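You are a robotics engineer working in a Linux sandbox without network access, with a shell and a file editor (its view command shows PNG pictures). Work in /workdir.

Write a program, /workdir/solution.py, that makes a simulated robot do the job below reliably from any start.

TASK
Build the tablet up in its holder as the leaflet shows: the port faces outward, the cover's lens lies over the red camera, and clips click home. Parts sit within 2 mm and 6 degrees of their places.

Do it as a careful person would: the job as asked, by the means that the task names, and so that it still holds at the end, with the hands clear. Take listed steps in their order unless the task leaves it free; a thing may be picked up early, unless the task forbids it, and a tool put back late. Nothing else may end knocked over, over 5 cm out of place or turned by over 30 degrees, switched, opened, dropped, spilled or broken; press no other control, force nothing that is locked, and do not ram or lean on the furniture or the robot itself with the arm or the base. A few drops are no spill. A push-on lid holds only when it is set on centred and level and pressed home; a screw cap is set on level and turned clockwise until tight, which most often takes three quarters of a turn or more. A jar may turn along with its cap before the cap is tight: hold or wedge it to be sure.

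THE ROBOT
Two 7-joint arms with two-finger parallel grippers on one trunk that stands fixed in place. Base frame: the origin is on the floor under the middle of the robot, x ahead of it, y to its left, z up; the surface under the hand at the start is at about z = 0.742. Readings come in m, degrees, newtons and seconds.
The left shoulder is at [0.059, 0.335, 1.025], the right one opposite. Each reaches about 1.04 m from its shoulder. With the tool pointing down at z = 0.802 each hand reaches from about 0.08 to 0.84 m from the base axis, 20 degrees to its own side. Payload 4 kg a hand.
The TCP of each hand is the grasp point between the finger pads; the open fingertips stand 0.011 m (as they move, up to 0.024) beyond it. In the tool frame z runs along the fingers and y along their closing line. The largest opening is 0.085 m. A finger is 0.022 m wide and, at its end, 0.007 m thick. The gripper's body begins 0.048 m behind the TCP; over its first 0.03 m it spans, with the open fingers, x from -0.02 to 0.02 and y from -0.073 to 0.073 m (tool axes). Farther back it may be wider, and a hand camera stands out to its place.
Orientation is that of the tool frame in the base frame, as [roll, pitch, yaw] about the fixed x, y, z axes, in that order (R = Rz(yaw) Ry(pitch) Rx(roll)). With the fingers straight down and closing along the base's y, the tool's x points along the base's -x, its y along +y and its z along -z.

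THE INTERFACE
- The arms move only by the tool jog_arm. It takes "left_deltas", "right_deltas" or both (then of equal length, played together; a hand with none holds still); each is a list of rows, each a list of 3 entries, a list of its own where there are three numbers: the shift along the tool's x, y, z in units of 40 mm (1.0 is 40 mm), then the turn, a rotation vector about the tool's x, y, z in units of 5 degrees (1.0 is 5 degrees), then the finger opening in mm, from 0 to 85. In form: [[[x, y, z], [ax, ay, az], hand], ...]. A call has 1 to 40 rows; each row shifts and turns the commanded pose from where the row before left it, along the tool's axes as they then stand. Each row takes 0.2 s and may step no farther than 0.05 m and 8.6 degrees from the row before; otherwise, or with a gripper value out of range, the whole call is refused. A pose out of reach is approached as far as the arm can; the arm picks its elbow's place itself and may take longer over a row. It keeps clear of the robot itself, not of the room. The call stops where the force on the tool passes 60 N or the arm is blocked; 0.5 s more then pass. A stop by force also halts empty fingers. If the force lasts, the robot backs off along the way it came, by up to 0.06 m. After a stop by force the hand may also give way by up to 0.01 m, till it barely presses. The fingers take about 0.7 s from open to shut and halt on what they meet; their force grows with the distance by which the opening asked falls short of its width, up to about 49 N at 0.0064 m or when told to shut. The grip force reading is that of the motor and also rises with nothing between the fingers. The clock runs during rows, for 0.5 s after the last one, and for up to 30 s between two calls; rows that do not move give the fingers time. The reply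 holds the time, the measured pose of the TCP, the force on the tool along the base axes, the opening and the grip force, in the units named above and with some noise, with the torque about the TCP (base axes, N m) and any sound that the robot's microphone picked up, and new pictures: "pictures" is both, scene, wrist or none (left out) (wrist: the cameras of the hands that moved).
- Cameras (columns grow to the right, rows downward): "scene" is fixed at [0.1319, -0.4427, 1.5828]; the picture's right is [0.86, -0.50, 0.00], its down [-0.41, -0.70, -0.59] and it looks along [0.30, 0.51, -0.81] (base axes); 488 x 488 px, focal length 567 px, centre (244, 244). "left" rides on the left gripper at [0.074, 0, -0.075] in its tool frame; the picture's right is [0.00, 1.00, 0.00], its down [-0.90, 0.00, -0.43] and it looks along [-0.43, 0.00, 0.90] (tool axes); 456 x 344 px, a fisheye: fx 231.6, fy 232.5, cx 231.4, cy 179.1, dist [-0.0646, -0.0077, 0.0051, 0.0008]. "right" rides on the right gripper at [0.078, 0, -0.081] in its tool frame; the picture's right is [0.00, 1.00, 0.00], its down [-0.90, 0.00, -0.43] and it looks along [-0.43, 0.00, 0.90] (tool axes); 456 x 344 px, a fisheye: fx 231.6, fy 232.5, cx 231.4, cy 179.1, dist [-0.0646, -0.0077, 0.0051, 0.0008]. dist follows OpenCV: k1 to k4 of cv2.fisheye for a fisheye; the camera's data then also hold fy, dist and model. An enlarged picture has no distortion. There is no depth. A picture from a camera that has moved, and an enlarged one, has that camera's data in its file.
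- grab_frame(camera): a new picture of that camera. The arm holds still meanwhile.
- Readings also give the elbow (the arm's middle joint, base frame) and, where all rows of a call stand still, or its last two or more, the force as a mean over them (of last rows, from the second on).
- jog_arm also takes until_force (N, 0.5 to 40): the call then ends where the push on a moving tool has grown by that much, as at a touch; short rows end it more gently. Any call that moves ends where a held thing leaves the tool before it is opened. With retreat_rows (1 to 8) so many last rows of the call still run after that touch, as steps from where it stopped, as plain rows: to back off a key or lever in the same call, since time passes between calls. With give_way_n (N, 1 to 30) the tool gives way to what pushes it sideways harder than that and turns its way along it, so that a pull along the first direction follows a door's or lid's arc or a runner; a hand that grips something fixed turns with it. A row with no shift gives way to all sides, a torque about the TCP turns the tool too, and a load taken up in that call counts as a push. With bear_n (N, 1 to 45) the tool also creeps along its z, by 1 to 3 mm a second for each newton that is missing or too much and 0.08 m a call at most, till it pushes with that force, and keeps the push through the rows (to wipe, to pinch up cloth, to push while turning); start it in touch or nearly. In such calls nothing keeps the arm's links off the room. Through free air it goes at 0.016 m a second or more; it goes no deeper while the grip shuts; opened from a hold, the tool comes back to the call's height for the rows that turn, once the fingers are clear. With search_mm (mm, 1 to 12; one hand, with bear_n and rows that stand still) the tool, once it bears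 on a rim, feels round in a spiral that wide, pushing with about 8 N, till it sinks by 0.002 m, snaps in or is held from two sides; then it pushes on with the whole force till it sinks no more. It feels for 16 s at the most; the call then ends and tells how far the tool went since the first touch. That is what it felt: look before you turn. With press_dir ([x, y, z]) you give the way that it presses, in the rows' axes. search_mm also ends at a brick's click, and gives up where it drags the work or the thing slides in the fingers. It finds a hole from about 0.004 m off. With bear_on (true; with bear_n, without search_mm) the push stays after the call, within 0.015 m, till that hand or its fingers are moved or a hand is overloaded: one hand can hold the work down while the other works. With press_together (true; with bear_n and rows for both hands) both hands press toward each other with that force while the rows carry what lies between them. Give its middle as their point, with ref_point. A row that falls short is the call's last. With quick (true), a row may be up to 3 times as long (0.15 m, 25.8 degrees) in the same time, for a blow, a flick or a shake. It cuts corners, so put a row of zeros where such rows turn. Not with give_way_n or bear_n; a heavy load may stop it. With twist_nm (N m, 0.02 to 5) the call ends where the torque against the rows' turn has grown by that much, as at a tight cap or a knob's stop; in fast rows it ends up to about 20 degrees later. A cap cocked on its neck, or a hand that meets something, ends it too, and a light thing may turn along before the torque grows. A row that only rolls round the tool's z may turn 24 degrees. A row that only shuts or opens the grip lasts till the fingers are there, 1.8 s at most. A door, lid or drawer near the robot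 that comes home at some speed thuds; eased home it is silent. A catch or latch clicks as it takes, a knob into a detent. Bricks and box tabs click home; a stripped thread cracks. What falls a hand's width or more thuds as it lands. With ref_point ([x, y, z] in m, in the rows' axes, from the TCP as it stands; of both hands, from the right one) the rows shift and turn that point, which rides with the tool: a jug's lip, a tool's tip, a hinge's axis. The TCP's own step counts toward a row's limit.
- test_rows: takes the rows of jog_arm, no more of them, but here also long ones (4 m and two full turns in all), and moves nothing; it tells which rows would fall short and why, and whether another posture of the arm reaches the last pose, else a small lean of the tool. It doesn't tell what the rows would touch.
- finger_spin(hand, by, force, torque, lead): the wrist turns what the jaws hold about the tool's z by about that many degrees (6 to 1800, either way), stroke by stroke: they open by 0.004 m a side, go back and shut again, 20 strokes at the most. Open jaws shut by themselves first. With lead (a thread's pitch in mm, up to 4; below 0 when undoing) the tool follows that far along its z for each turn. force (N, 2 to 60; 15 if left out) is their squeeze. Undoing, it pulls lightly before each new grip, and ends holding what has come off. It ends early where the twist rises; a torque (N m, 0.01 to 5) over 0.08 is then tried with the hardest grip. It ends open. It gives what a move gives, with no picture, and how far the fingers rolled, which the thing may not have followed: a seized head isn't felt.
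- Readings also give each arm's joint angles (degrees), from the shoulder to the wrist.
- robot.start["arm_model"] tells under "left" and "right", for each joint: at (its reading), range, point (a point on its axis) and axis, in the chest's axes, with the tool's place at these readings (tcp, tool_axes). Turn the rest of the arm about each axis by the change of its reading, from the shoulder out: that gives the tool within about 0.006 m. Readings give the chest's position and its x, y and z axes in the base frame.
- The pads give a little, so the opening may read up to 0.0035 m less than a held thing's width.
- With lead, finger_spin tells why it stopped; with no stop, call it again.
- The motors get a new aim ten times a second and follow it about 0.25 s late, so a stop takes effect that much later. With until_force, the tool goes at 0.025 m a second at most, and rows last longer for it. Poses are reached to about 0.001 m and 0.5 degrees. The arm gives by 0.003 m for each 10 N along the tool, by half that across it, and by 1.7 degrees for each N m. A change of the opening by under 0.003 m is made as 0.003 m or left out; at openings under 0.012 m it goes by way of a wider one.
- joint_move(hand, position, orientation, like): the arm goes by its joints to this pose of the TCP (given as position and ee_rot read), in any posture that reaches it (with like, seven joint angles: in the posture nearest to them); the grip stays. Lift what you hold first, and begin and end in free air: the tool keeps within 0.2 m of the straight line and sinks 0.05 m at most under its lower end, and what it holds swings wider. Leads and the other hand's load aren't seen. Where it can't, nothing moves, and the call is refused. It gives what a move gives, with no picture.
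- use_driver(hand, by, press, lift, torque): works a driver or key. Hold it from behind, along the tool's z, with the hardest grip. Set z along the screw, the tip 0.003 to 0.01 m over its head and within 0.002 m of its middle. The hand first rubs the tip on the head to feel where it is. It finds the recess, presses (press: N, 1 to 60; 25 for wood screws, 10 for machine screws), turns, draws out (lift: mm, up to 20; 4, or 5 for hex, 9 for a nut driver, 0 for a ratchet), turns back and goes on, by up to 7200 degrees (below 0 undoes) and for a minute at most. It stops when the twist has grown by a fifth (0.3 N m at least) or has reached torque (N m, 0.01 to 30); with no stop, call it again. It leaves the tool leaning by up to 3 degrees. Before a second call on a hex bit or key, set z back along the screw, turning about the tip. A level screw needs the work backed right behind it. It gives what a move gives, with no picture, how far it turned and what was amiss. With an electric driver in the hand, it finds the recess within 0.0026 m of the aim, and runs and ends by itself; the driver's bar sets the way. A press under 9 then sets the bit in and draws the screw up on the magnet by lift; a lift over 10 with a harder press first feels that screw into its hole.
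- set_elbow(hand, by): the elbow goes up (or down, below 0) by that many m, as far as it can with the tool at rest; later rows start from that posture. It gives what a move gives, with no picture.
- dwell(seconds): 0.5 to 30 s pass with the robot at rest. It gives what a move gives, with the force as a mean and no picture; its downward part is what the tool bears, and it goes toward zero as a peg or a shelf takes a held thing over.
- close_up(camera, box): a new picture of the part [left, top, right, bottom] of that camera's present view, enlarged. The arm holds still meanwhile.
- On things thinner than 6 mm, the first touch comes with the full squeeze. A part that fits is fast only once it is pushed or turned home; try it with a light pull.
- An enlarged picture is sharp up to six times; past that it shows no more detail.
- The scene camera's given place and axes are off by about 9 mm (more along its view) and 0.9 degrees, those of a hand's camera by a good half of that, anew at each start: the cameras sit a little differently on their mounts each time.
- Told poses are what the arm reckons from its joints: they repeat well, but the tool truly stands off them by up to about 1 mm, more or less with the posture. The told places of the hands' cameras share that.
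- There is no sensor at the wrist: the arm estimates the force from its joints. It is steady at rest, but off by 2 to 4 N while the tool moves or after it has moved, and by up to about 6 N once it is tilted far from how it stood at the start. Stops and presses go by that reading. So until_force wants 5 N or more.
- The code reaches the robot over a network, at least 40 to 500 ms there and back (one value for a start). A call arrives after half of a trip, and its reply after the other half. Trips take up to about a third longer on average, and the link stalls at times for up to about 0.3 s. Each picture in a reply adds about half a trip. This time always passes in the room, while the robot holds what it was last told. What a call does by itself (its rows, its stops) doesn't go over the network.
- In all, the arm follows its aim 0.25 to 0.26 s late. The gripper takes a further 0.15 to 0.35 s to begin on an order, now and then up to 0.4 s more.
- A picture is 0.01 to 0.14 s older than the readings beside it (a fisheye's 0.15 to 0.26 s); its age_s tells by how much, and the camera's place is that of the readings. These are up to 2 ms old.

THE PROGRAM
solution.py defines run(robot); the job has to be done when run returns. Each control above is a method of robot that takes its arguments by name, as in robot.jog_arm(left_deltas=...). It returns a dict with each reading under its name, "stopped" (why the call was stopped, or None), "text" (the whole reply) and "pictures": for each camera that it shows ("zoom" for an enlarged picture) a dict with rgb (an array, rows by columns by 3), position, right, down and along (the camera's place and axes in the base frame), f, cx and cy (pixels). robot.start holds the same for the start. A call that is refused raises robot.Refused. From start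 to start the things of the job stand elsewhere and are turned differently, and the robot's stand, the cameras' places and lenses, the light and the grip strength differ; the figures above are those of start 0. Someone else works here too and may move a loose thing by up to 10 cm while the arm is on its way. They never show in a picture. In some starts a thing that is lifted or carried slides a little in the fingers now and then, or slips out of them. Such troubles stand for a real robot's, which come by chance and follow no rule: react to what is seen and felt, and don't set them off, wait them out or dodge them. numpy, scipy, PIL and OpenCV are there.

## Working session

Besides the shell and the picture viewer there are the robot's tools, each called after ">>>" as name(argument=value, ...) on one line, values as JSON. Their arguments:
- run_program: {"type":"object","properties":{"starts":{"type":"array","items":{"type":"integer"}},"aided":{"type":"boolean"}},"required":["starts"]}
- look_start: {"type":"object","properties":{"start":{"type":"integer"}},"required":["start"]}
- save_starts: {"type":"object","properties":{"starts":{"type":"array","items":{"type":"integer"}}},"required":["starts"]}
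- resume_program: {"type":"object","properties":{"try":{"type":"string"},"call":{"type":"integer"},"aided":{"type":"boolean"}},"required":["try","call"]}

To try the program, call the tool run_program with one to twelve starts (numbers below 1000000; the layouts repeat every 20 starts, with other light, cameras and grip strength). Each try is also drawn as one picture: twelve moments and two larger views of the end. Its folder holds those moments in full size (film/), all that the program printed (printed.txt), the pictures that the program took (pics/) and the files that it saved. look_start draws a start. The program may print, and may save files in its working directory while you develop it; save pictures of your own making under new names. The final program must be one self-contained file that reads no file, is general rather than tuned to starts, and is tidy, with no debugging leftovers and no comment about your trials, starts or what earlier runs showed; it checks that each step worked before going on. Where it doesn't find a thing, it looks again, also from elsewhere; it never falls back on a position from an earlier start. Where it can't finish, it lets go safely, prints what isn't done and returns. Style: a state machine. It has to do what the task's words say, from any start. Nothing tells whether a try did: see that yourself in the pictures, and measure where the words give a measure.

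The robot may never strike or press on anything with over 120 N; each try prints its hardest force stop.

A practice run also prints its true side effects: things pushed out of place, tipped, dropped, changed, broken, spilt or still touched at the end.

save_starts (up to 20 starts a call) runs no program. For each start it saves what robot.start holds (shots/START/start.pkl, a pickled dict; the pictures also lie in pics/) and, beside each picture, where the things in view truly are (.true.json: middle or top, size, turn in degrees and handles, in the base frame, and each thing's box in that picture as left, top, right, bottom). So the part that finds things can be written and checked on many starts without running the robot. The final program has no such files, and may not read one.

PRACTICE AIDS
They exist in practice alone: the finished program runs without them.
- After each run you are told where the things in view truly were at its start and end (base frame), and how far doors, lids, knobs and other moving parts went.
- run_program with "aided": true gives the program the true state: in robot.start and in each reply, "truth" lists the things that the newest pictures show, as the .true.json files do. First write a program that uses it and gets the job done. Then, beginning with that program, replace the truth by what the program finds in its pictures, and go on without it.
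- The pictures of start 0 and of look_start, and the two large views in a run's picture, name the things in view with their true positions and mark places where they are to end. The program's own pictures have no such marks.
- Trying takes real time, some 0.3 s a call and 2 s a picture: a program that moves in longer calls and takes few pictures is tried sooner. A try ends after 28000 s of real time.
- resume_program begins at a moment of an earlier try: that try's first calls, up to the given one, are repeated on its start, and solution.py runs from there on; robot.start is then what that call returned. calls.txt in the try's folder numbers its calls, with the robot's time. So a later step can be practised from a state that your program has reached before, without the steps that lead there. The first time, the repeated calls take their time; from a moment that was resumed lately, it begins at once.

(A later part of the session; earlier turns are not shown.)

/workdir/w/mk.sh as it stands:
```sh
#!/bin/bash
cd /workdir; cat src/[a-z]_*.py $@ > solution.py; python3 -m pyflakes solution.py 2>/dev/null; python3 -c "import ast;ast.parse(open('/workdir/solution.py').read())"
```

```bash
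cd /workdir; sed -n 1,300p src/g_job.py
```

```text
# ------------------------------------------------------------------- the job

SURVEY_TILES = [[(365, 100), (615, 100), (615, 300), (365, 300)],
                [(340, 30), (590, 70), (640, 230), (590, 400), (340, 400), (340, 220)]]
HOVER = 26.0              # over a grip, for the last look
HARDEST_PUSH = 51.0       # N
GIVE = 0.3                # of the arm, mm for each N
SLACK = 2.0               # a dragging finger goes so far before the part follows
MAX_SETBACKS = 12         # for each part
MAX_SURVEYS = 3           # for each part


class State(Enum):
    SET_UP = auto()
    CHOOSE = auto()
    SURVEY = auto()
    FIND = auto()
    APPROACH = auto()
    PICK = auto()
    CARRY = auto()
    SEAT = auto()
    SET_ASIDE = auto()
    NUDGE = auto()
    CHECK = auto()
    PRESS = auto()
    INSPECT = auto()
    RECOVER = auto()
    RELOCATE = auto()
    FINISH = auto()
    DONE = auto()


class Job:
    """The state machine: each state is the method of that name, which returns the next state."""

    def __init__(self, robot):
        self.arms = [Arm(robot, 'left'), Arm(robot, 'right')]
        self.bench, self.views, self.known_leads = Bench(), [], {}
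        self.done, self.built = [], assembly([])
        self.shaken, self.inspections = [], 0      # `shaken` are parts that have left their places again
        self.begin(PARTS[0])

    def begin(self, part):
        self.part = part
        self.at, self.picture = None, None      # where the part was last seen, and in what
        self.grip, self.held = None, None       # `held` is the part's frame in the hand's
        self.leads, self.failed_grips, self.slides = [], [], []
        self.barren = []                        # places that looked like the part but were felt to be empty
        self.setbacks, self.surveys, self.detours = 0, 0, 0
        self.aim_off = np.zeros(2)              # makes up for a near miss, along the base's axes
        self.sunk, self.pressed, self.cramped, self.tablet_lost = False, False, False, False
        self.listen()

    def step(self, state):
        return getattr(self, state.name.lower())()

    def after_setback(self, state, reason):
        print(f'{self.part.name}, {state.name.lower()}: {reason}')
        self.setbacks += 1
        self.cramped = isinstance(reason, Shortfall)
        if state is State.FINISH:
            return State.DONE
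        if self.setbacks > MAX_SETBACKS + 2:
            return State.FINISH
        return State.RECOVER if self.views else State.SET_UP

    # What the states share.

    @property
    def mat_level(self):
        return self.arm.tablet[2, 3] - FLOOR_RISE

    @property
    def scene(self):
        return [(self.built, self.arm.tablet)]

    @property
    def clicked(self):
        return any(arm.clicked for arm in self.arms)

    def listen(self):
        """Forgets the clicks that were heard so far."""
        for arm in self.arms:
            arm.clicked = False

    def use(self, arm):
        """Gets the other arm out of the way."""
        for other in self.arms:
            if other is not arm:
                other.park()
        self.arm = arm
        return arm

    def middle(self, at):
        return apply(at, (0, 0, self.part.model.face / 2))

    def resting(self, at):
        """That frame, level and let down on to the mat or the tablet."""
        under = highest(self.scene, apply(at, self.part.model.footprint(0, 4)))
        return pose(*at[:2, 3], np.median(np.maximum(under, self.mat_level)), yaw_of(at))

    def best_grip(self, at, arms):
        def cost(grip):
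            points = apply(grip.hand, pads(grip.width + 5, grip.width + 3))
            clutter = self.bench.clutter(points) if self.part.lowest < 0 else 0
            return (grip.cost + 6 * clutter + 0.2 * (grip.arm is not self.arm) + 3 * self.detours * (not grip.direct)
                    + sum(5 * failed.covers(points) - min(grip.bite, 3) for failed in self.failed_grips))

        return min(possible_grips(self.part, at, arms, self.built), key=cost, default=None)

    def ruled_out(self, at):
        """Whether that place holds the part's twin, or was felt to be empty."""
        twins = [self.arm.tablet @ part.slot for part in self.done if part.model is self.part.model]
        return any(apart(at, other) < 5 for other in twins + self.barren)

    def gather_leads(self, views):
        """Places in these pictures that look like the part, the likeliest first."""
        model, found, leads = self.part.model, [], []
        for picture, middle, half in views:
            found += scan(picture, model, middle, half + model.radius / 2, count=3)
        anywhere = self.at is not None or self.surveys > 0
        for score, at in sorted(found, key=lambda f: -f[0]):
            off_tablet = highest(self.scene, at[None, :3, 3])[0] < self.mat_level
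            fresh = not self.ruled_out(at) and all(apart(at, other) > 8 for other in leads)
            if score > 0.07 and fresh and (anywhere or off_tablet):
                leads.append(at)
        return [self.resting(at) for at in leads]

    def examine(self, lead, yaw, leniency=0.0):
        """Looks down on a place; tells whether the part is there, and notes just where."""
        model, arm = self.part.model, self.arm
        half, middle = model.radius + 16, self.middle(lead)
        arm.travel(arm.overlook(middle, max(165, 2.1 * half), yaw), CRUISE, opening=85)
        self.picture = picture = arm.look(middle, half)
        self.bench.note(picture, middle, half)
        rises = (0, 6) if model.radius > 30 else (0,)
        found = [scan(picture, model, along_ray(picture, lead, rise)[:3, 3], half, finer=1.5)[0] for rise in rises]
        score, at = pinpoint(picture, model, max(found, key=lambda f: f[0])[1], (-3, 0, 3) if rises[1:] else rises)
        at, support = fit_freely([picture], model, at, self.scene)
        if score < 0.22 or support < self.part.proof - leniency or self.ruled_out(at):
            return False
        self.at = at
        return True

    def tablet_in(self, picture, others):
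        """The tablet's frame as that picture has it, so that the camera's errors cancel."""
        at, support = fit([picture], self.built, self.arm.tablet, (1, 1, 0.1, 0.05, 0.05, 0.2), others)
        self.tablet_lost = support < 0.3
        return self.arm.tablet if self.tablet_lost else at

    def socket_in(self, picture, tablet, others):
        """The part's place in that picture; one on a loose host goes by the host."""
        host = next((part for part in self.done if part.model is self.part.host), None)
        if host is not None:
            rest = assembly([part for part in self.done if part is not host])
            at, support = fit([picture], host.model, tablet @ host.slot, (0.8, 0.8, 0.1, 0.05, 0.05, 0.4),
                              [(rest, tablet), *others])
            if support > 0.5:
                tablet = at @ inverse(host.slot)
        return tablet @ self.part.slot

    def follow_tablet(self, seen, share):
        """Moves both arms' notion of the tablet by that share towards where it was seen."""
        shift = inverse(self.arm.tablet) @ seen
        for arm in self.arms:
            arm.tablet = arm.tablet @ pose(*(share * shift[:2, 3]), 0, share * yaw_of(shift))

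    def in_place(self, part, at, tablet):
        error = inverse(tablet @ part.slot) @ at
        return apart(error, pose()) < 1.6 and (part.model is MOTOR or abs(wrap(yaw_of(error), part.model.period)) < 4.5)

    def seated(self):
        """Whether the last look from above showed the part in its place."""
        if apart(self.at, self.arm.tablet @ self.part.slot) > 5:
            return False
        tablet = self.tablet_in(self.picture, [(self.part.model, self.at)])
        self.follow_tablet(tablet, 0.4)
        return self.in_place(self.part, self.at, tablet)

    def carry_height(self):
        """The height of the TCP that takes the held part just over everything, and higher off the mat."""
        tablet = self.arm.tablet
        clear = max(self.mat_level + COVER.height + 8, tablet[2, 3] + self.built.height + 8)
        if abs(self.arm.at[1, 3] - tablet[1, 3]) > 330:
            clear += 25
        lowest = apply(self.arm.at @ self.held, self.part.model.corners)[:, 2].min()
        return self.arm.at[2, 3] + clear - lowest

    def still_held(self):
        if not self.arm.holds(self.grip.width):
            raise Setback('it slipped out of the fingers')

    def let_go(self, height=0.0):
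        """Opens the fingers, with the TCP at least that high, and lifts them off."""
        arm = self.arm
        if arm.at[2, 3] < height - 0.3:
            arm.move(lifted(arm.aim, height - arm.aim[2, 3]))
        self.at, self.held = arm.at @ self.held, None
        arm.move(lifted(arm.aim, arm.at[2, 3] - arm.aim[2, 3]), opening=release(self.grip.width), rest=4)
        arm.rise(arm.at[2, 3] + 30, 10)

    def accept(self):
        self.done.append(self.part)
        self.built = assembly(self.done)
        return State.CHOOSE

    def touch(self, point, yaw):
        """Lets shut fingers, square to yaw, down on to a point; gives how far above it they rest, or None."""
        for arm in sorted(self.arms, key=lambda a: a is not self.arm):
            poses = [pose(*point[:2], point[2] + tip_depth(0), yaw + turn) for turn in range(0, 360, 90)]
            top = min(filter(arm.reaches, poses), key=lambda at: abs(arm.wind(at) - arm.wind(arm.at)), default=None)
            if top is not None:
                self.use(arm).travel(lifted(top, 7), top[2, 3] + 25, opening=0)
                felt = arm.feel(lifted(top, -6))
                return None if felt is None else felt - top[2, 3]
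        raise Setback('no arm reaches it')

    def open_ground(self, at):
        """A place nearby to which the part can slide, with room round it, in a way that was not tried yet."""
        model = self.part.model
        underside, around = apply(at, model.footprint(-0.5, 2)), model.footprint(13, 2)
        places = []
        for angle in range(0, 360, 30):
            way = apply(pose(yaw=yaw_of(at) + angle), (1, 0, 0))
            tried = sum(max(0.0, way @ earlier) ** 2 for earlier in self.slides)
            for distance in range(4, 33, 4):
                shift = pose(*(distance * way))
                if headroom(self.scene, shift, underside) > max(1.0, headroom(self.scene, np.eye(4), underside)):
                    break
                place = self.resting(shift @ at)
                ring = apply(place, around)
                crowded = np.mean(highest(self.scene, ring) > place[2, 3] + 0.5) + self.bench.clutter(ring)
                snagged = sum(grip.covers(apply(shift, underside)) for grip in self.failed_grips)
                places.append((crowded + snagged + tried + 0.002 * distance, way, shift @ levelled(at)))
        if not places:
            raise Setback('it is hemmed in')
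        _, way, goal = min(places, key=lambda place: place[0])
        self.slides.append(way)
        return goal

    # The states.

    def set_up(self):
        guess = None
        self.arm.park()
        for arm in self.arms:
            self.use(arm)
            calibrate(arm, spot_tablet(arm) if guess is None else guess)
            guess = arm.tablet
        self.take_views(SURVEY_TILES[0], 8)
        return State.CHOOSE

    def take_views(self, tiles, yaw):
        views = []
        for arm in sorted(self.arms, key=lambda a: a is not self.arm):
            self.use(arm)
            for x, y in tiles:
                middle = np.array([x, y * arm.sign, self.mat_level])
                arm.travel(arm.nearest(arm.viewpoint(middle, 310, yaw * arm.sign, 8)), CRUISE, opening=85)
                views.append((arm.look(middle, 140), middle, 150))
                self.bench.note(*views[-1])
        self.views, self.known_leads = views, {}

    def choose(self):
        todo = [part for part in PARTS if part not in self.done]
        if not todo:
            return State.FINISH
        if todo[0].model is COVER and self.part is not todo[0] and self.inspections < 3:
            return State.INSPECT
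        self.begin(todo[0])
        if self.part in self.shaken:
            self.at = self.arm.tablet @ self.part.slot
            self.leads = [self.at]
            return State.FIND
        if self.part.model not in self.known_leads:
            self.known_leads[self.part.model] = self.gather_leads(self.views)[:3]
        self.leads = self.known_leads[self.part.model]
        return State.FIND

    def survey(self):
        """Looks over the whole table again, each time from other places."""
        self.surveys += 1
        if self.surveys == MAX_SURVEYS:
            self.barren = []
        if self.surveys > MAX_SURVEYS:
            print(f'{self.part.name}: not found')
            return State.FINISH
        self.take_views(SURVEY_TILES[self.surveys % 2], 8 + 25 * self.surveys)
        self.leads = self.known_leads[self.part.model] = self.gather_leads(self.views)[:5]
        return State.FIND

    def find(self):
        """Follows the leads; where the first one fails, it looks round it before going on."""
        looked_round = False
        while self.leads:
            lead = self.leads.pop(0)
            grip = self.best_grip(lead, self.arms)
```

```bash
cd /workdir; sed -n 300,600p src/g_job.py
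```

```text
            grip = self.best_grip(lead, self.arms)
            arm = self.use(grip.arm if grip else min(self.arms, key=lambda a: apart(lead, pose(*a.shoulder))))
            yaw = yaw_of(grip.hand) if grip else 45 * arm.sign
            if arm.overlook(self.middle(lead), 300, yaw) is None:
                continue
            if self.examine(lead, yaw, leniency=0.04 * self.surveys):
                return State.PRESS if not self.pressed and self.seated() else State.APPROACH
            if not looked_round:
                looked_round, half = True, 110 + self.part.model.radius
                arm.travel(arm.overlook(lead[:3, 3], 300, yaw), CRUISE)
                view = arm.look(lead[:3, 3], half), lead[:3, 3], half
                self.leads[:0] = self.gather_leads([view])[:2]
        return State.SURVEY

    def approach(self):
        """Hovers over the grip; the view from there, with the one from above, gives height and tilt."""
        model, pictures = self.part.model, [self.picture]
        for _ in range(3):
            grip = self.best_grip(self.at, self.arms)
            if grip is None or len(self.failed_grips) > 2:
                return State.NUDGE
            if self.grip and len(pictures) > 1 and grip.arm is self.arm and self.arm.miss(lifted(grip.hand, HOVER)) < 12:
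                break
            self.grip, arm = grip, self.use(grip.arm)
            arm.travel(lifted(grip.hand, HOVER), CRUISE - 30, opening=grip.width + SPREAD)
            pictures[1:] = [arm.look(self.middle(self.at), model.radius + 8)]
            rays = [unit(picture.eye - self.at[:3, 3]) for picture in pictures]
            alike = rays[0] @ rays[1] > np.cos(np.radians(18)) and model.radius < 30
            at, support = fit_freely(pictures[1:] if alike else pictures, model, self.at, self.scene)
            if support < self.part.proof - 0.2:
                raise Setback('it is no longer where it was seen')
            corners = apply(at, model.corners)[:, 2]
            if corners.min() < self.mat_level - 4.5:
                raise Setback('the two views of it disagree')
            self.at = at if np.ptp(corners) > 2.2 + model.radius / 40 else levelled(at)
        self.grip = grip
        return State.PICK

    def pick(self):
        """Feels for the ground beside the part, closes at the planned height and lifts."""
        grip, arm = self.grip, self.use(self.grip.arm)
        self.failed_grips.append(grip)
        hand, source = grip.hand, grip.source
        if arm.miss(lifted(hand, HOVER)) > 1.5:
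            arm.travel(lifted(hand, HOVER), CRUISE - 30, opening=grip.width + SPREAD)
        if arm.move(lifted(hand, HOVER - 2), lifted(hand, grip.bite + 4), step=5, until_force=8):
            raise Setback('a finger met something on the way down')
        shorter = tip_depth(grip.width) - tip_depth(grip.width + SPREAD)
        felt = arm.feel(lifted(hand, -(grip.room + shorter + 6 if grip.room < 4.5 else 0)))
        if felt is not None:
            error = felt + shorter + grip.room - hand[2, 3]
            on_ground = apply(arm.at, pads(arm.width, arm.width))[:, 2].min() < self.mat_level + 0.8
            if error < (1.8 if on_ground else 1.2):
                hand, source = lifted(hand, error), lifted(source, error)
            elif error - grip.room < grip.bite - 0.5:
                hand = lifted(hand, max(0.0, error - grip.room + 0.3))
            else:
                raise Setback('a finger met something beside it')
        if self.part.thin and grip.room < 0.5:
            arm.move(lifted(hand, -1.5))
        else:
            arm.sink(hand)
        arm.move(opening=grip.width - (2 if self.part.thin else 5), rest=5)
        self.held = inverse(arm.at) @ source
        if not arm.holds(grip.width):
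            self.let_go()
            raise Setback('the fingers did not close on it')
        arm.rise(self.carry_height(), 8)
        self.still_held()
        self.failed_grips.pop()
        self.pressed, self.barren = False, []
        self.listen()
        self.bench.vacate(self.part.model, source)
        return State.CARRY if grip.direct else State.SET_ASIDE

    def carry(self):
        arm = self.arm
        hover = arm.tablet @ lifted(self.part.slot, 12) @ inverse(self.held)
        arm.travel(hover, self.carry_height())
        self.still_held()
        return State.SEAT

    def sight_held(self):
        """Measures how the part lies in the fingers, and gives its place from the same picture."""
        arm, model = self.arm, self.part.model
        picture = arm.look(self.middle(arm.at @ self.held), model.radius + 22)
        expected = picture.hand @ self.held
        at, support = fit([picture], model, expected, (1.5, 1.5, model.radius / 60, 0.7, 0.7, 2), self.scene)
        if support < 0.65:
            shift = pinpoint(picture, model, levelled(expected))[1] @ inverse(levelled(expected))
            slid, better = fit_freely([picture], model, shift @ expected, self.scene)
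            if better > support + 0.15:
                at, support = slid, better
        if support < self.part.proof - 0.2:
            raise Setback('it does not lie right in the fingers')
        self.held = inverse(picture.hand) @ at
        return self.socket_in(picture, self.tablet_in(picture, [(model, at)]), [(model, at)])

    def seat(self):
        """Lines the part up with its place and lowers it till it rests, or till the fingers do."""
        arm, part = self.arm, self.part
        for attempt in range(3):
            goal = pose(*self.aim_off) @ self.sight_held() @ inverse(self.held)
            clear, near = (clearance_needed(part, self.built, self.held, self.grip.width, margin) + 0.5
                           for margin in (0.3, 2.0))
            rests = max(clear, part.clip)
            if rests > max(part.drop, part.clip) + 2.5 or not arm.reaches(goal):
                raise Setback('it cannot be set in as it is held')
            arm.move(lifted(goal, 9), lifted(goal, max(rests + 3, 7.5 * (part.model is BOARD))), step=3, rest=1)
            lowest = lifted(goal, clear if clear > part.clip + 1.5 else -6)
            if arm.feel(lowest) is None and arm.holds(self.grip.width):
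                arm.sink(lifted(lowest, 0.3))
            self.still_held()
            gap = arm.at[2, 3] - goal[2, 3]
            on_fingers = abs(gap - near) < 1 and near < part.clip + 2.8 and part.clip
            if self.clicked or on_fingers or gap < rests + (0.9 if attempt < 2 else 4):
                self.sunk = self.clicked or gap < 1.1 and not part.clip
                self.let_go(0.0 if self.clicked else goal[2, 3] + (near if on_fingers else clear))
                return State.CHECK
            arm.move(lifted(goal, max(9, gap + 4)), rest=3)
        raise Setback('it did not come to rest in its place')

    def set_aside(self):
        """Puts the part down on bare mat in reach of both arms, to take it anew."""
        arm, tablet = self.arm, self.arm.tablet
        part_at, area = arm.at @ self.held, self.part.model.footprint(14, 4)
        lowest = apply(part_at, self.part.model.corners)[:, 2].min()
        moves = [pose(x, y, self.mat_level, turn) @ pose(*-part_at[:2, 3], -lowest)
                 for x in np.arange(310, tablet[0, 3] + 1, 15) for y in range(-240, 241, 15)
                 for turn in range(0, 360, 45)]

        def cost(move):
            return (self.bench.clutter(apply(move @ part_at, area)) + abs(wrap(yaw_of(move))) / 30000
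                    + apart(move @ part_at, pose(tablet[0, 3] - 140, tablet[1, 3] / 2)) / 4000)

        moves = [move for move in sorted(moves, key=cost) if arm.reaches(move @ arm.at)]
        handy = (move for move in moves[:24] if any(
            grip.direct for grip in possible_grips(self.part, self.resting(move @ part_at), self.arms, self.built)))
        goal = next(handy, moves[0]) @ arm.at
        arm.travel(lifted(goal, 8), self.carry_height())
        self.still_held()
        arm.feel(lifted(goal, -8))
        self.let_go()
        self.leads.insert(0, self.resting(self.at))
        self.detours += 1
        return State.FIND if self.setbacks + self.detours <= MAX_SETBACKS else State.FINISH

    def nudge(self):
        """Slides a part that cannot be gripped by its top: into its place if that is close, else into the open."""
        part, start = self.part, levelled(self.at)
        error = inverse(start) @ self.arm.tablet @ part.slot
        turn = wrap(yaw_of(error), part.model.period)
        self.detours, self.pressed = self.detours + 1, False
        if apart(error, pose()) < 6 and abs(turn) < 10 and self.detours % 3:
            goal = start @ pose(*error[:2, 3] * (1 + SLACK / (apart(error, pose()) + 0.1)), 0, turn)
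        else:
            goal = self.open_ground(self.at)
        self.failed_grips = []
        proud = self.touch(apply(self.at, (0, 0, part.top)), yaw_of(start))
        if proud is None or proud < -0.75 * part.top:
            self.barren.append(self.at)
            raise Setback('it is not felt where it was seen')
        arm = self.arm
        arm.move(goal @ inverse(start) @ arm.aim, step=1.5, rest=3, bear_n=8)
        arm.rise(arm.at[2, 3] + 30, 10)
        self.bench.vacate(part.model, start)
        self.leads.insert(0, self.resting(goal))
        return State.FIND if self.setbacks + self.detours <= MAX_SETBACKS else State.FINISH

    def check(self):
        """Looks from above whether the part lies in its place; if not, it is taken again."""
        if not self.examine(self.arm.tablet @ self.part.slot, yaw_of(self.arm.at), leniency=0.15):
            raise Setback('it is not seen in its place')
        if not self.seated():
            miss = self.at[:2, 3] - (self.arm.tablet @ self.part.slot)[:2, 3]
            self.aim_off = (self.aim_off - miss) / 2 * (np.linalg.norm(miss) < 4)
            raise Setback('it lies off its place')
        return self.accept() if self.sunk else State.PRESS

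    def press(self):
        """Feels with shut fingers that the part lies flat; a clip is pushed till it clicks."""
        part = self.part
        top, yaw = apply(self.arm.tablet @ part.slot, (0, 0, part.top)), yaw_of(self.arm.tablet)
        self.pressed = True
        proud, arm = self.touch(top, yaw), self.arm
        home = part.clip / 2 if part.clip else 0.8
        if proud is not None and (part.clip or proud > home) and proud < part.clip + 3:
            for force in (15, 30, 45) if part.clip else (10,):
                if not self.clicked:
                    arm.move(rest=6, bear_n=force)
            if part.clip and not self.clicked:
                arm.move(lifted(arm.aim, -HARDEST_PUSH * GIVE), step=0.6, rest=3)
            if not self.clicked:
                proud = self.touch(top, yaw)
        arm.rise(arm.at[2, 3] + 35)
        if proud is None or proud < -1.5:
            self.barren.append(self.at)
            raise Setback('it is not felt in its place')
        if proud > home and not self.clicked:
            raise Setback('it did not go home')
        return self.accept()

    def inspect(self):
        """Before the cover hides them, sees that all parts are still in their places."""
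        self.inspections += 1
        arm = self.use(min(self.arms, key=lambda a: apart(a.tablet, pose(*a.shoulder))))
        pictures = {}
        for x in (-70, 0, 70):
            middle = apply(arm.tablet, (x, 0, 0))
            arm.travel(arm.overlook(middle, 190, 45 * arm.sign), CRUISE, opening=85)
            picture = arm.look(middle, 85)
            pictures[x] = picture, self.tablet_in(picture, [])
        self.shaken = []
        for part in self.done:
            picture, tablet = pictures[min(pictures, key=lambda x: abs(x - part.place[0]))]
            rest = assembly([other for other in self.done if other is not part])
            at, support = fit([picture], part.model, tablet @ part.slot, (1.5, 1.5, 0.1, 1, 1, 3), [(rest, tablet)])
            if support < 0.4 or not self.in_place(part, at, tablet):
                print(f'{part.name}: no longer seen in its place')
                self.shaken.append(part)
        self.done = [part for part in self.done if part not in self.shaken]
        self.built = assembly(self.done)
        self.begin(next(part for part in PARTS if part not in self.done))
        return State.CHOOSE

    def recover(self):
        """Gets the hand free and empty, and takes up the trail of the part again."""
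        arm = self.arm
        if self.held is not None and not arm.holds(self.grip.width):
            self.at, self.held = arm.at @ self.held, None
        arm.rise(CRUISE - 30 if self.held is None else self.carry_height(), 8)
        if self.cramped:
            arm.park(unwind=True)
        if self.held is not None:
            return State.SET_ASIDE
        if self.at is not None:
            self.leads.insert(0, self.resting(self.at))
        if self.setbacks > MAX_SETBACKS:
            return State.FINISH
        return State.RELOCATE if self.tablet_lost or self.setbacks % 3 == 0 else State.FIND

    def relocate(self):
        """Sees whether the tablet itself has moved."""
        self.tablet_lost = False
        arm = self.use(min(self.arms, key=lambda a: apart(a.tablet, pose(*a.shoulder))))
        middle = arm.tablet[:3, 3]
        arm.travel(arm.overlook(middle, 330, 45 * arm.sign), CRUISE, opening=85)
        picture = arm.look(middle, 220)
        _, rough = Plan(picture, arm.tablet, 220, 0.5).search(self.built, range(-30, 31, 2))[0]
        at, support = fit([picture], self.built, rough, (3, 3, 0.1, 0.05, 0.05, 2), reaches=WIDE)
        if support > 0.45 and (apart(at, arm.tablet) > 1.5 or abs(yaw_of(inverse(arm.tablet) @ at)) > 1):
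            self.follow_tablet(at, 1.0)
        return State.FIND

    def finish(self):
        """Lets down whatever is still held and takes the hands away."""
        arm = self.arm
        if self.held is not None:
            arm.feel(lifted(arm.aim, self.mat_level - 8 - (arm.at @ self.held)[2, 3]))
            self.let_go()
        for arm in self.arms:
            arm.park()
        return State.DONE


def run(robot):
    job, state = Job(robot), State.SET_UP
    while state is not State.DONE:
        try:
            state = job.step(state)
        except (Setback, robot.Refused) as reason:
            state = job.after_setback(state, reason)
    missing = [part.name for part in PARTS if part not in job.done]
    print('Not done: ' + ', '.join(missing) if missing else 'The tablet is built.')
```

```bash
cd /workdir; w/mk.sh; wc -l solution.py; tail -12 solution.py; cp -r src w/src_bak034; cat w/devtools.py; cat w/s.sh w/p.sh
```

```text
1601 solution.py
        return State.DONE


def run(robot):
    job, state = Job(robot), State.SET_UP
    while state is not State.DONE:
        try:
            state = job.step(state)
        except (Setback, robot.Refused) as reason:
            state = job.after_setback(state, reason)
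    missing = [part.name for part in PARTS if part not in job.done]
    print('Not done: ' + ', '.join(missing) if missing else 'The tablet is built.')


import pickle, time
np.set_printoptions(suppress=True,precision=2,linewidth=170)
import builtins,re
DEVLOG=open('dev.txt','w')
def print(*a):
    builtins.print(*a,file=DEVLOG,flush=True)
    if re.match(r'Not done|The tablet',str(a[0])): builtins.print(*a)
class Rec:
    def __init__(s,robot):
        s.r=robot; s.start=robot.start; s.Refused=robot.Refused; s.n=0; s.t=0
    def __getattr__(s,name):
        f=getattr(s.r,name)
        def g(**kw):
            r=s.last=f(**kw); s.n+=1; s.t=r.get('time',s.t)
            for l in r['text'].split('\n'):
                if 'out of reach' in l: print('   [%d] %s'%(s.n,l[:250]))
                if l.startswith('heard'): print('   [%d] %s'%(s.n,l[:200]), r.get('heard'))
            if r.get('stopped') and 'as much as was asked' not in r['stopped']: print('   [%d] STOP %s'%(s.n,r['stopped'][:200]))
            return r
        return g
SHOTS=[]; PICS={}; JOB=[]; DEPTH=[0]; WINDS=[]
def NAME(m):
    n=next((k for k,v in globals().items() if v is m),None)
    return n or [PARTS.index(p) for p in getattr(m,'parts',[])]
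_assembly=assembly
def assembly(parts):
    m=_assembly(parts); m.parts=list(parts); return m
def pic_id(pic):
    if not hasattr(pic,'id'):
        pic.id=len(PICS)
        PICS[pic.id]=dict(data={k:v for k,v in pic.data.items() if k!='rgb'},png=cv2.imencode('.png',pic.data['rgb'][...,::-1])[1],camera=pic.camera,gain=pic.gain,hand=getattr(pic,'hand',None),width=getattr(pic,'width',None))
    return pic.id
def shot(tag,pics,model,at,others=(),start=None):
    SHOTS.append(dict(tag=tag,pics=[pic_id(p) for p in pics],at=at,start=start,model=NAME(model),others=[(NAME(m),a) for m,a in others]))
    return len(SHOTS)-1
_look=Arm.look
def look(self,point,half):
    p=_look(self,point,half); p.width=self.width; pic_id(p); return p
Arm.look=look
_read=Arm.read
def read(self,reply):
    _read(self,reply)
    if hasattr(self,'shoulder'): WINDS.append((self.sign,self.wind(self.at),tilt_of(self.at),*self.at[:3,3],*reply[self.side+'_joint angles']))
Arm.read=read
_feel=Arm.feel
def feel(self,goal):
    r=_feel(self,goal); print('     feel',r and round(r,1),'tips %.1f'%(self.at[2,3]-tip_depth(self.width)),'rel',(inverse(pose(*goal[:3,3]))@self.at)[:3,3],self.reply[self.side+'_wrist_force']); return r
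Arm.feel=feel
_move=Arm.move
def move(self,*g,**k):
    r=_move(self,*g,**k)
    if 'bear_n' in k: print('     bear',k['bear_n'],'z %.1f'%self.at[2,3],self.reply[self.side+'_wrist_force'])
    elif 'opening' in k and k.get('rest',0)>3: print('     fingers %.1f -> %.1f, %.0f N'%(k['opening'],self.width,self.squeeze),self.reply[self.side+'_wrist_force'])
    return r
Arm.move=move
def logged(name):
    f=globals()[name]
    def g(pictures,model,start,*a,**k):
        DEPTH[0]+=1
        try: at,q=f(pictures,model,start,*a,**k)
        finally: DEPTH[0]-=1
        if not DEPTH[0]:
            others=k.get('others',(a[1] if len(a)>1 else ()) if name=='fit' else a[0])
            i=shot(JOB[0].state_name+' '+JOB[0].part.name,pictures,model,at,others,start); n=NAME(model)
            print('     #%d %s %s q=%.2f'%(i,name,n if isinstance(n,str) else 'built',q),at[:3,3],'yaw %.1f tilt %.1f'%(yaw_of(at),tilt_of(at)),'d',untwist(inverse(start)@at))
        return at,q
    globals()[name]=g
logged('fit'); logged('fit_freely')
_pinpoint=pinpoint
def pinpoint(*a):
    r=_pinpoint(*a); print('     pinpoint %.2f'%r[0]); return r
_inplace=Job.in_place
def in_place(self,part,at,tablet):
    print('     offset',part.name,untwist(inverse(tablet@part.slot)@at)); return _inplace(self,part,at,tablet)
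Job.in_place=in_place
_gather=Job.gather_leads
def gather(self,views):
    r=_gather(self,views); print('     leads',[(*a[:3,3].round().tolist(),round(yaw_of(a))) for a in r[:5]]); return r
Job.gather_leads=gather
_step=Job.step
def step(self,state):
    JOB[:]=[self]; self.state_name=state.name; R=self.arms[0].robot
    print('%s %s [call %d, %.0f s, cpu %.0f]'%(state.name,self.part.name,R.n,R.t,time.process_time()))
    if state is State.PICK:
        g=self.grip; print('     grip',g.arm.side,'hand',g.hand[:3,3],'yaw %.0f'%yaw_of(g.hand),'rel',untwist(inverse(g.source)@g.hand),'w %.1f room %.1f bite %.1f'%(g.width,g.room,g.bite),g.direct,'cost %.2f'%g.cost,'expo %.0f'%g.arm.exposure(g.hand))
    r=_step(self,state)
    if state is State.SET_UP:
        for a in self.arms: print(a.side,a.tablet[:3,3],yaw_of(a.tablet),untwist(a.mount),a.gain)
    return r
Job.step=step
_run=run
def run(robot):
    try: _run(Rec(robot))
    finally:
        j=JOB[0]
        pickle.dump(dict(shots=SHOTS,pics=PICS,winds=WINDS,busy=np.uint8(j.bench.busy*255),views=[(p.id,m,h) for p,m,h in j.views],cal={a.side:dict(mount=a.mount,gain=a.gain,tablet=a.tablet,camera=a.camera) for a in j.arms}),open('log.pkl','wb'))
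#!/bin/bash
# s.sh RUN: setbacks, stops, snaps
for d in /workdir/runs/$1*/; do echo "== $d"; grep -E "^[a-z].*(, [a-z_]+: |: no|: not)|STOP|out of reach|^Not done|^The tablet|SET_ASIDE|SURVEY|NUDGE|GAVE UP|Traceback|Error|thud" $d/dev.txt | cut -c1-${2:-150} | uniq -c | head -${3:-40}; echo "snaps: $(grep -c 'heard: snap' $d/dev.txt)"; done
#!/bin/bash
# p.sh RUN [from-pattern] [lines] [before]: compact log
d=$(ls -d /workdir/runs/$1*/ | head -1); f=$d/dev.txt; [ -f $f ] || f=$d/printed.txt
if [ -n "$2" ]; then grep -B${4:-0} -A${3:-40} -m1 "$2" $f | grep -v "^     pinpoint 0.[4-9]" | sed -E 's/, cpu [0-9]+//; s/ +/ /g; s/\[ /[/g' | cut -c1-165; else cut -c1-175 $f; fi
```

>>> run_program(starts=[213,214,215,216,201])

```text
start 213: the program ran to its end; ended at 1115 s after 489 calls; force stops 0; side effects: none; picture: runs/035_start213/film.png
truly, at the start (base frame, m): tablet speaker middle [0.473, -0.075, 0.745], turned 157.0 degrees; tablet speaker middle [0.384, 0.237, 0.745], turned 129.0 degrees; antenna block middle [0.418, 0.071, 0.745], turned 116.0 degrees; vibration motor middle [0.312, -0.06, 0.743], turned -172.0 degrees; charging port board middle [0.402, -0.059, 0.745], turned -92.0 degrees; large camera middle [0.482, 0.07, 0.746], turned -41.0 degrees; small camera middle [0.439, 0.164, 0.745], turned 95.0 degrees; tablet main board middle [0.512, -0.193, 0.751], turned -92.0 degrees; tablet battery middle [0.396, -0.165, 0.745], turned -42.0 degrees; tablet battery middle [0.623, -0.154, 0.745], turned -86.0 degrees; battery bridge middle [0.442, 0.017, 0.744], turned -139.0 degrees; battery bridge middle [0.455, -0.324, 0.744], turned 118.0 degrees; shield can middle [0.564, -0.246, 0.744], turned 98.0 degrees; card reader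 middle [0.412, -0.25, 0.744], turned 95.0 degrees; modem module middle [0.388, 0.006, 0.744], turned 67.0 degrees; tablet back cover middle [0.571, 0.217, 0.753], turned 13.0 degrees
truly, at the end (base frame, m): tablet speaker middle [0.541, -0.09, 0.757], turned 90.0 degrees; tablet speaker middle [0.54, 0.072, 0.757], turned 90.0 degrees; antenna block middle [0.58, 0.074, 0.757], turned 90.0 degrees; vibration motor middle [0.575, -0.09, 0.757], turned 176.0 degrees; charging port board middle [0.604, -0.095, 0.757], turned -90.0 degrees; large camera middle [0.612, 0.069, 0.758], turned 1.0 degrees; small camera middle [0.616, -0.074, 0.757], turned -180.0 degrees; tablet main board middle [0.61, -0.009, 0.756], turned -90.0 degrees; tablet battery middle [0.553, 0.024, 0.757], turned -90.0 degrees; tablet battery middle [0.553, -0.042, 0.757], turned -90.0 degrees; battery bridge middle [0.592, 0.024, 0.759], turned -90.0 degrees; battery bridge middle [0.592, -0.042, 0.759], turned 90.0 degrees; shield can middle [0.613, -0.009, 0.759], turned 90.0 degrees; card reader middle [0.615, 0.022, 0.759], turned 90.0 degrees; modem module middle [0.616, -0.04, 0.759], turned 90.0 degrees; tablet back cover middle [0.57, -0.009, 0.768], turned -90.0 degrees
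main board, carry: it slipped out of the fingers
main board, approach: it is no longer where it was seen
The tablet is built.

start 214: the program ran to its end; ended at 1162 s after 504 calls; force stops 0; side effects: none; picture: runs/035_start214/film.png
truly, at the start (base frame, m): tablet speaker middle [0.361, -0.079, 0.745], turned -173.0 degrees; tablet speaker middle [0.405, 0.223, 0.745], turned -18.0 degrees; antenna block middle [0.363, 0.101, 0.745], turned -104.0 degrees; vibration motor middle [0.621, -0.156, 0.745], turned 138.0 degrees; charging port board middle [0.391, 0.005, 0.745], turned 10.0 degrees; large camera middle [0.47, 0.04, 0.746], turned 160.0 degrees; small camera middle [0.656, 0.042, 0.745], turned -173.0 degrees; tablet main board middle [0.441, -0.106, 0.744], turned -80.0 degrees; tablet battery middle [0.612, -0.216, 0.745], turned -82.0 degrees; tablet battery middle [0.337, -0.254, 0.745], turned -163.0 degrees; battery bridge middle [0.404, -0.21, 0.744], turned -7.0 degrees; battery bridge middle [0.473, -0.013, 0.744], turned 47.0 degrees; shield can middle [0.712, -0.301, 0.742], turned -177.0 degrees; card reader middle [0.434, -0.336, 0.744], turned 120.0 degrees; modem module middle [0.478, 0.097, 0.744], turned 173.0 degrees; tablet back cover middle [0.556, 0.216, 0.753], turned -1.0 degrees
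truly, at the end (base frame, m): tablet speaker middle [0.541, -0.09, 0.757], turned -90.0 degrees; tablet speaker middle [0.541, 0.072, 0.757], turned -90.0 degrees; antenna block middle [0.58, 0.074, 0.757], turned -91.0 degrees; charging port board middle [0.603, -0.094, 0.757], turned -90.0 degrees; large camera middle [0.613, 0.069, 0.758], turned 179.0 degrees; tablet main board middle [0.61, -0.01, 0.756], turned -90.0 degrees; tablet battery middle [0.553, -0.042, 0.757], turned -90.0 degrees; tablet battery middle [0.553, 0.024, 0.757], turned -90.0 degrees; battery bridge middle [0.592, -0.042, 0.759], turned 90.0 degrees; battery bridge middle [0.592, 0.024, 0.759], turned -90.0 degrees; shield can middle [0.613, -0.01, 0.759], turned -90.0 degrees; card reader middle [0.615, 0.021, 0.759], turned 90.0 degrees; modem module middle [0.615, -0.041, 0.759], turned 90.0 degrees; tablet back cover middle [0.571, -0.009, 0.768], turned -90.0 degrees; tablet pen middle [0.529, -0.009, 0.77], turned -90.0 degrees; round cell middle [0.39, 0.525, 0.751], turned -180.0 degrees
port board, carry: it slipped out of the fingers
The tablet is built.

start 215: the program ran to its end; ended at 1353 s after 568 calls; force stops 1, the hardest at 61 N; side effects: none; picture: runs/035_start215/film.png
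truly, at the start (base frame, m): tablet speaker middle [0.521, -0.036, 0.745], turned -174.0 degrees; tablet speaker middle [0.43, -0.235, 0.745], turned 5.0 degrees; antenna block middle [0.361, -0.277, 0.743], turned -19.0 degrees; vibration motor middle [0.416, 0.069, 0.745], turned -8.0 degrees; charging port board middle [0.711, 0.025, 0.745], turned 159.0 degrees; large camera middle [0.365, 0.049, 0.744], turned -2.0 degrees; small camera middle [0.414, 0.139, 0.745], turned 110.0 degrees; tablet main board middle [0.541, -0.247, 0.751], turned -95.0 degrees; tablet battery middle [0.624, -0.211, 0.745], turned -76.0 degrees; tablet battery middle [0.664, -0.313, 0.745], turned -176.0 degrees; battery bridge middle [0.601, -0.292, 0.744], turned 134.0 degrees; battery bridge middle [0.506, -0.372, 0.744], turned 33.0 degrees; shield can middle [0.468, -0.039, 0.744], turned -94.0 degrees; card reader middle [0.468, 0.063, 0.744], turned 174.0 degrees; modem module middle [0.517, 0.029, 0.744], turned 2.0 degrees; tablet back cover middle [0.609, 0.158, 0.753], turned -2.0 degrees
truly, at the end (base frame, m): tablet speaker middle [0.591, 0.021, 0.757], turned 90.0 degrees; tablet speaker middle [0.591, -0.141, 0.757], turned 90.0 degrees; antenna block middle [0.631, 0.023, 0.757], turned 90.0 degrees; vibration motor middle [0.626, -0.141, 0.757], turned 41.0 degrees; large camera middle [0.663, 0.019, 0.758], turned 0.0 degrees; small camera middle [0.666, -0.124, 0.757], turned 0.0 degrees; tablet main board middle [0.66, -0.06, 0.756], turned -90.0 degrees; tablet battery middle [0.603, -0.093, 0.757], turned -90.0 degrees; tablet battery middle [0.603, -0.027, 0.757], turned -90.0 degrees; battery bridge middle [0.642, -0.093, 0.759], turned -90.0 degrees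; battery bridge middle [0.642, -0.027, 0.759], turned 90.0 degrees; shield can middle [0.663, -0.06, 0.759], turned -90.0 degrees; card reader middle [0.666, -0.029, 0.759], turned 90.0 degrees; modem module middle [0.666, -0.091, 0.759], turned -90.0 degrees; tablet back cover middle [0.62, -0.06, 0.768], turned -90.0 degrees; tablet pen middle [0.578, -0.06, 0.77], turned -90.0 degrees
left speaker, approach: it is no longer where it was seen
large camera, press: it did not go home
antenna, carry: it slipped out of the fingers
right battery, carry: it slipped out of the fingers
cover, carry: it slipped out of the fingers
The tablet is built.

start 216: the program ran to its end; ended at 1273 s after 519 calls; force stops 0; side effects: none; picture: runs/035_start216/film.png
truly, at the start (base frame, m): tablet speaker middle [0.382, 0.107, 0.745], turned 100.0 degrees; tablet speaker middle [0.377, -0.014, 0.745], turned -42.0 degrees; antenna block middle [0.634, -0.255, 0.745], turned 20.0 degrees; vibration motor middle [0.311, -0.167, 0.743], turned 32.0 degrees; charging port board middle [0.475, -0.042, 0.745], turned 30.0 degrees; large camera middle [0.435, 0.043, 0.746], turned 66.0 degrees; small camera middle [0.34, 0.165, 0.745], turned 161.0 degrees; tablet main board middle [0.504, -0.227, 0.751], turned -87.0 degrees; tablet battery middle [0.572, -0.178, 0.745], turned 10.0 degrees; tablet battery middle [0.749, -0.245, 0.743], turned -93.0 degrees; battery bridge middle [0.389, 0.036, 0.744], turned -57.0 degrees; battery bridge middle [0.465, -0.317, 0.744], turned -120.0 degrees; shield can middle [0.43, -0.274, 0.744], turned -46.0 degrees; card reader middle [0.558, -0.256, 0.744], turned -79.0 degrees; modem module middle [0.318,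 0.021, 0.744], turned 7.0 degrees; tablet back cover middle [0.562, 0.203, 0.753], turned 0.0 degrees
truly, at the end (base frame, m): tablet speaker middle [0.54, -0.09, 0.757], turned 90.0 degrees; tablet speaker middle [0.54, 0.071, 0.757], turned -90.0 degrees; antenna block middle [0.58, 0.073, 0.757], turned 90.0 degrees; vibration motor middle [0.575, -0.091, 0.757], turned 64.0 degrees; charging port board middle [0.603, -0.095, 0.757], turned -90.0 degrees; large camera middle [0.612, 0.069, 0.758], turned 90.0 degrees; small camera middle [0.615, -0.074, 0.757], turned -90.0 degrees; tablet main board middle [0.609, -0.01, 0.756], turned -90.0 degrees; tablet battery middle [0.552, -0.042, 0.757], turned -90.0 degrees; tablet battery middle [0.552, 0.024, 0.757], turned -90.0 degrees; battery bridge middle [0.591, -0.043, 0.759], turned -90.0 degrees; battery bridge middle [0.591, 0.023, 0.759], turned -90.0 degrees; shield can middle [0.612, -0.01, 0.759], turned -90.0 degrees; card reader middle [0.615, 0.021, 0.759], turned -90.0 degrees; modem module middle [0.615, -0.041, 0.759], turned -91.0 degrees; tablet back cover middle [0.57, -0.01, 0.768], turned -90.0 degrees
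small camera, pick: the fingers did not close on it
The tablet is built.

start 201: the program ran to its end; ended at 1386 s after 543 calls; force stops 0; side effects: none; picture: runs/035_start201/film.png
truly, at the start (base frame, m): tablet speaker middle [0.339, 0.08, 0.745], turned -26.0 degrees; tablet speaker middle [0.357, -0.138, 0.745], turned -96.0 degrees; antenna block middle [0.258, 0.065, 0.743], turned 3.0 degrees; vibration motor middle [0.429, -0.091, 0.745], turned -129.0 degrees; charging port board middle [0.357, -0.063, 0.745], turned -171.0 degrees; large camera middle [0.284, -0.169, 0.746], turned -65.0 degrees; small camera middle [0.606, 0.006, 0.745], turned 67.0 degrees; tablet main board middle [0.519, -0.26, 0.748], turned -63.0 degrees; tablet battery middle [0.463, -0.207, 0.745], turned -74.0 degrees; tablet battery middle [0.338, -0.267, 0.745], turned 167.0 degrees; battery bridge middle [0.399, -0.347, 0.744], turned -121.0 degrees; battery bridge middle [0.601, -0.278, 0.744], turned 80.0 degrees; shield can middle [0.67, -0.373, 0.742], turned -72.0 degrees; card reader middle [0.415, -0.271, 0.744], turned -146.0 degrees; modem module middle [0.586, -0.194, 0.744], turned 120.0 degrees; tablet back cover middle [0.5, 0.142, 0.753], turned 4.0 degrees
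truly, at the end (base frame, m): tablet speaker middle [0.491, -0.14, 0.757], turned 90.0 degrees; tablet speaker middle [0.49, 0.021, 0.757], turned -90.0 degrees; antenna block middle [0.531, 0.023, 0.757], turned -90.0 degrees; charging port board middle [0.554, -0.144, 0.757], turned -90.0 degrees; large camera middle [0.563, 0.019, 0.758], turned 90.0 degrees; tablet main board middle [0.56, -0.059, 0.756], turned -90.0 degrees; tablet battery middle [0.503, -0.092, 0.757], turned -90.0 degrees; tablet battery middle [0.502, -0.027, 0.757], turned -90.0 degrees; battery bridge middle [0.542, -0.092, 0.759], turned -90.0 degrees; battery bridge middle [0.542, -0.026, 0.759], turned 90.0 degrees; shield can middle [0.563, -0.059, 0.759], turned -90.0 degrees; card reader middle [0.566, -0.028, 0.759], turned -90.0 degrees; modem module middle [0.566, -0.09, 0.759], turned 89.0 degrees; tablet back cover middle [0.521, -0.059, 0.768], turned -90.0 degrees; tablet pen middle [0.479, -0.058, 0.77], turned -90.0 degrees; round cell middle [0.34, 0.475, 0.751], turned -180.0 degrees
left speaker, approach: it is no longer where it was seen
left battery, carry: it slipped out of the fingers
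right battery, pick: a finger met something beside it
left bridge, carry: it slipped out of the fingers
The tablet is built.
```

```bash
cd /workdir; ls runs/035_start215 runs/035_start215/film | head -40; cat runs/035_start215/printed.txt; cmp solution.py <(cat src/[a-z]_*.py) && echo "solution.py is the clean build"; head -5 runs/035_start215/calls.txt | cut -c1-300
```

```text
runs/035_start215:
calls.txt
film
film.png
pics
printed.txt
solution.py

runs/035_start215/film:
00_0s.png
01_46s.png
02_89s.png
03_136s.png
04_214s.png
05_310s.png
06_389s.png
07_561s.png
08_804s.png
09_995s.png
10_1168s.png
11_1353s.png
left speaker, approach: it is no longer where it was seen
large camera, press: it did not go home
antenna, carry: it slipped out of the fingers
right battery, carry: it slipped out of the fingers
cover, carry: it slipped out of the fingers
The tablet is built.
solution.py is the clean build
1 2.2 s jog_arm
2 5.3 s jog_arm
3 9.7 s jog_arm
4 9.9 s close_up
5 21.7 s jog_arm
```

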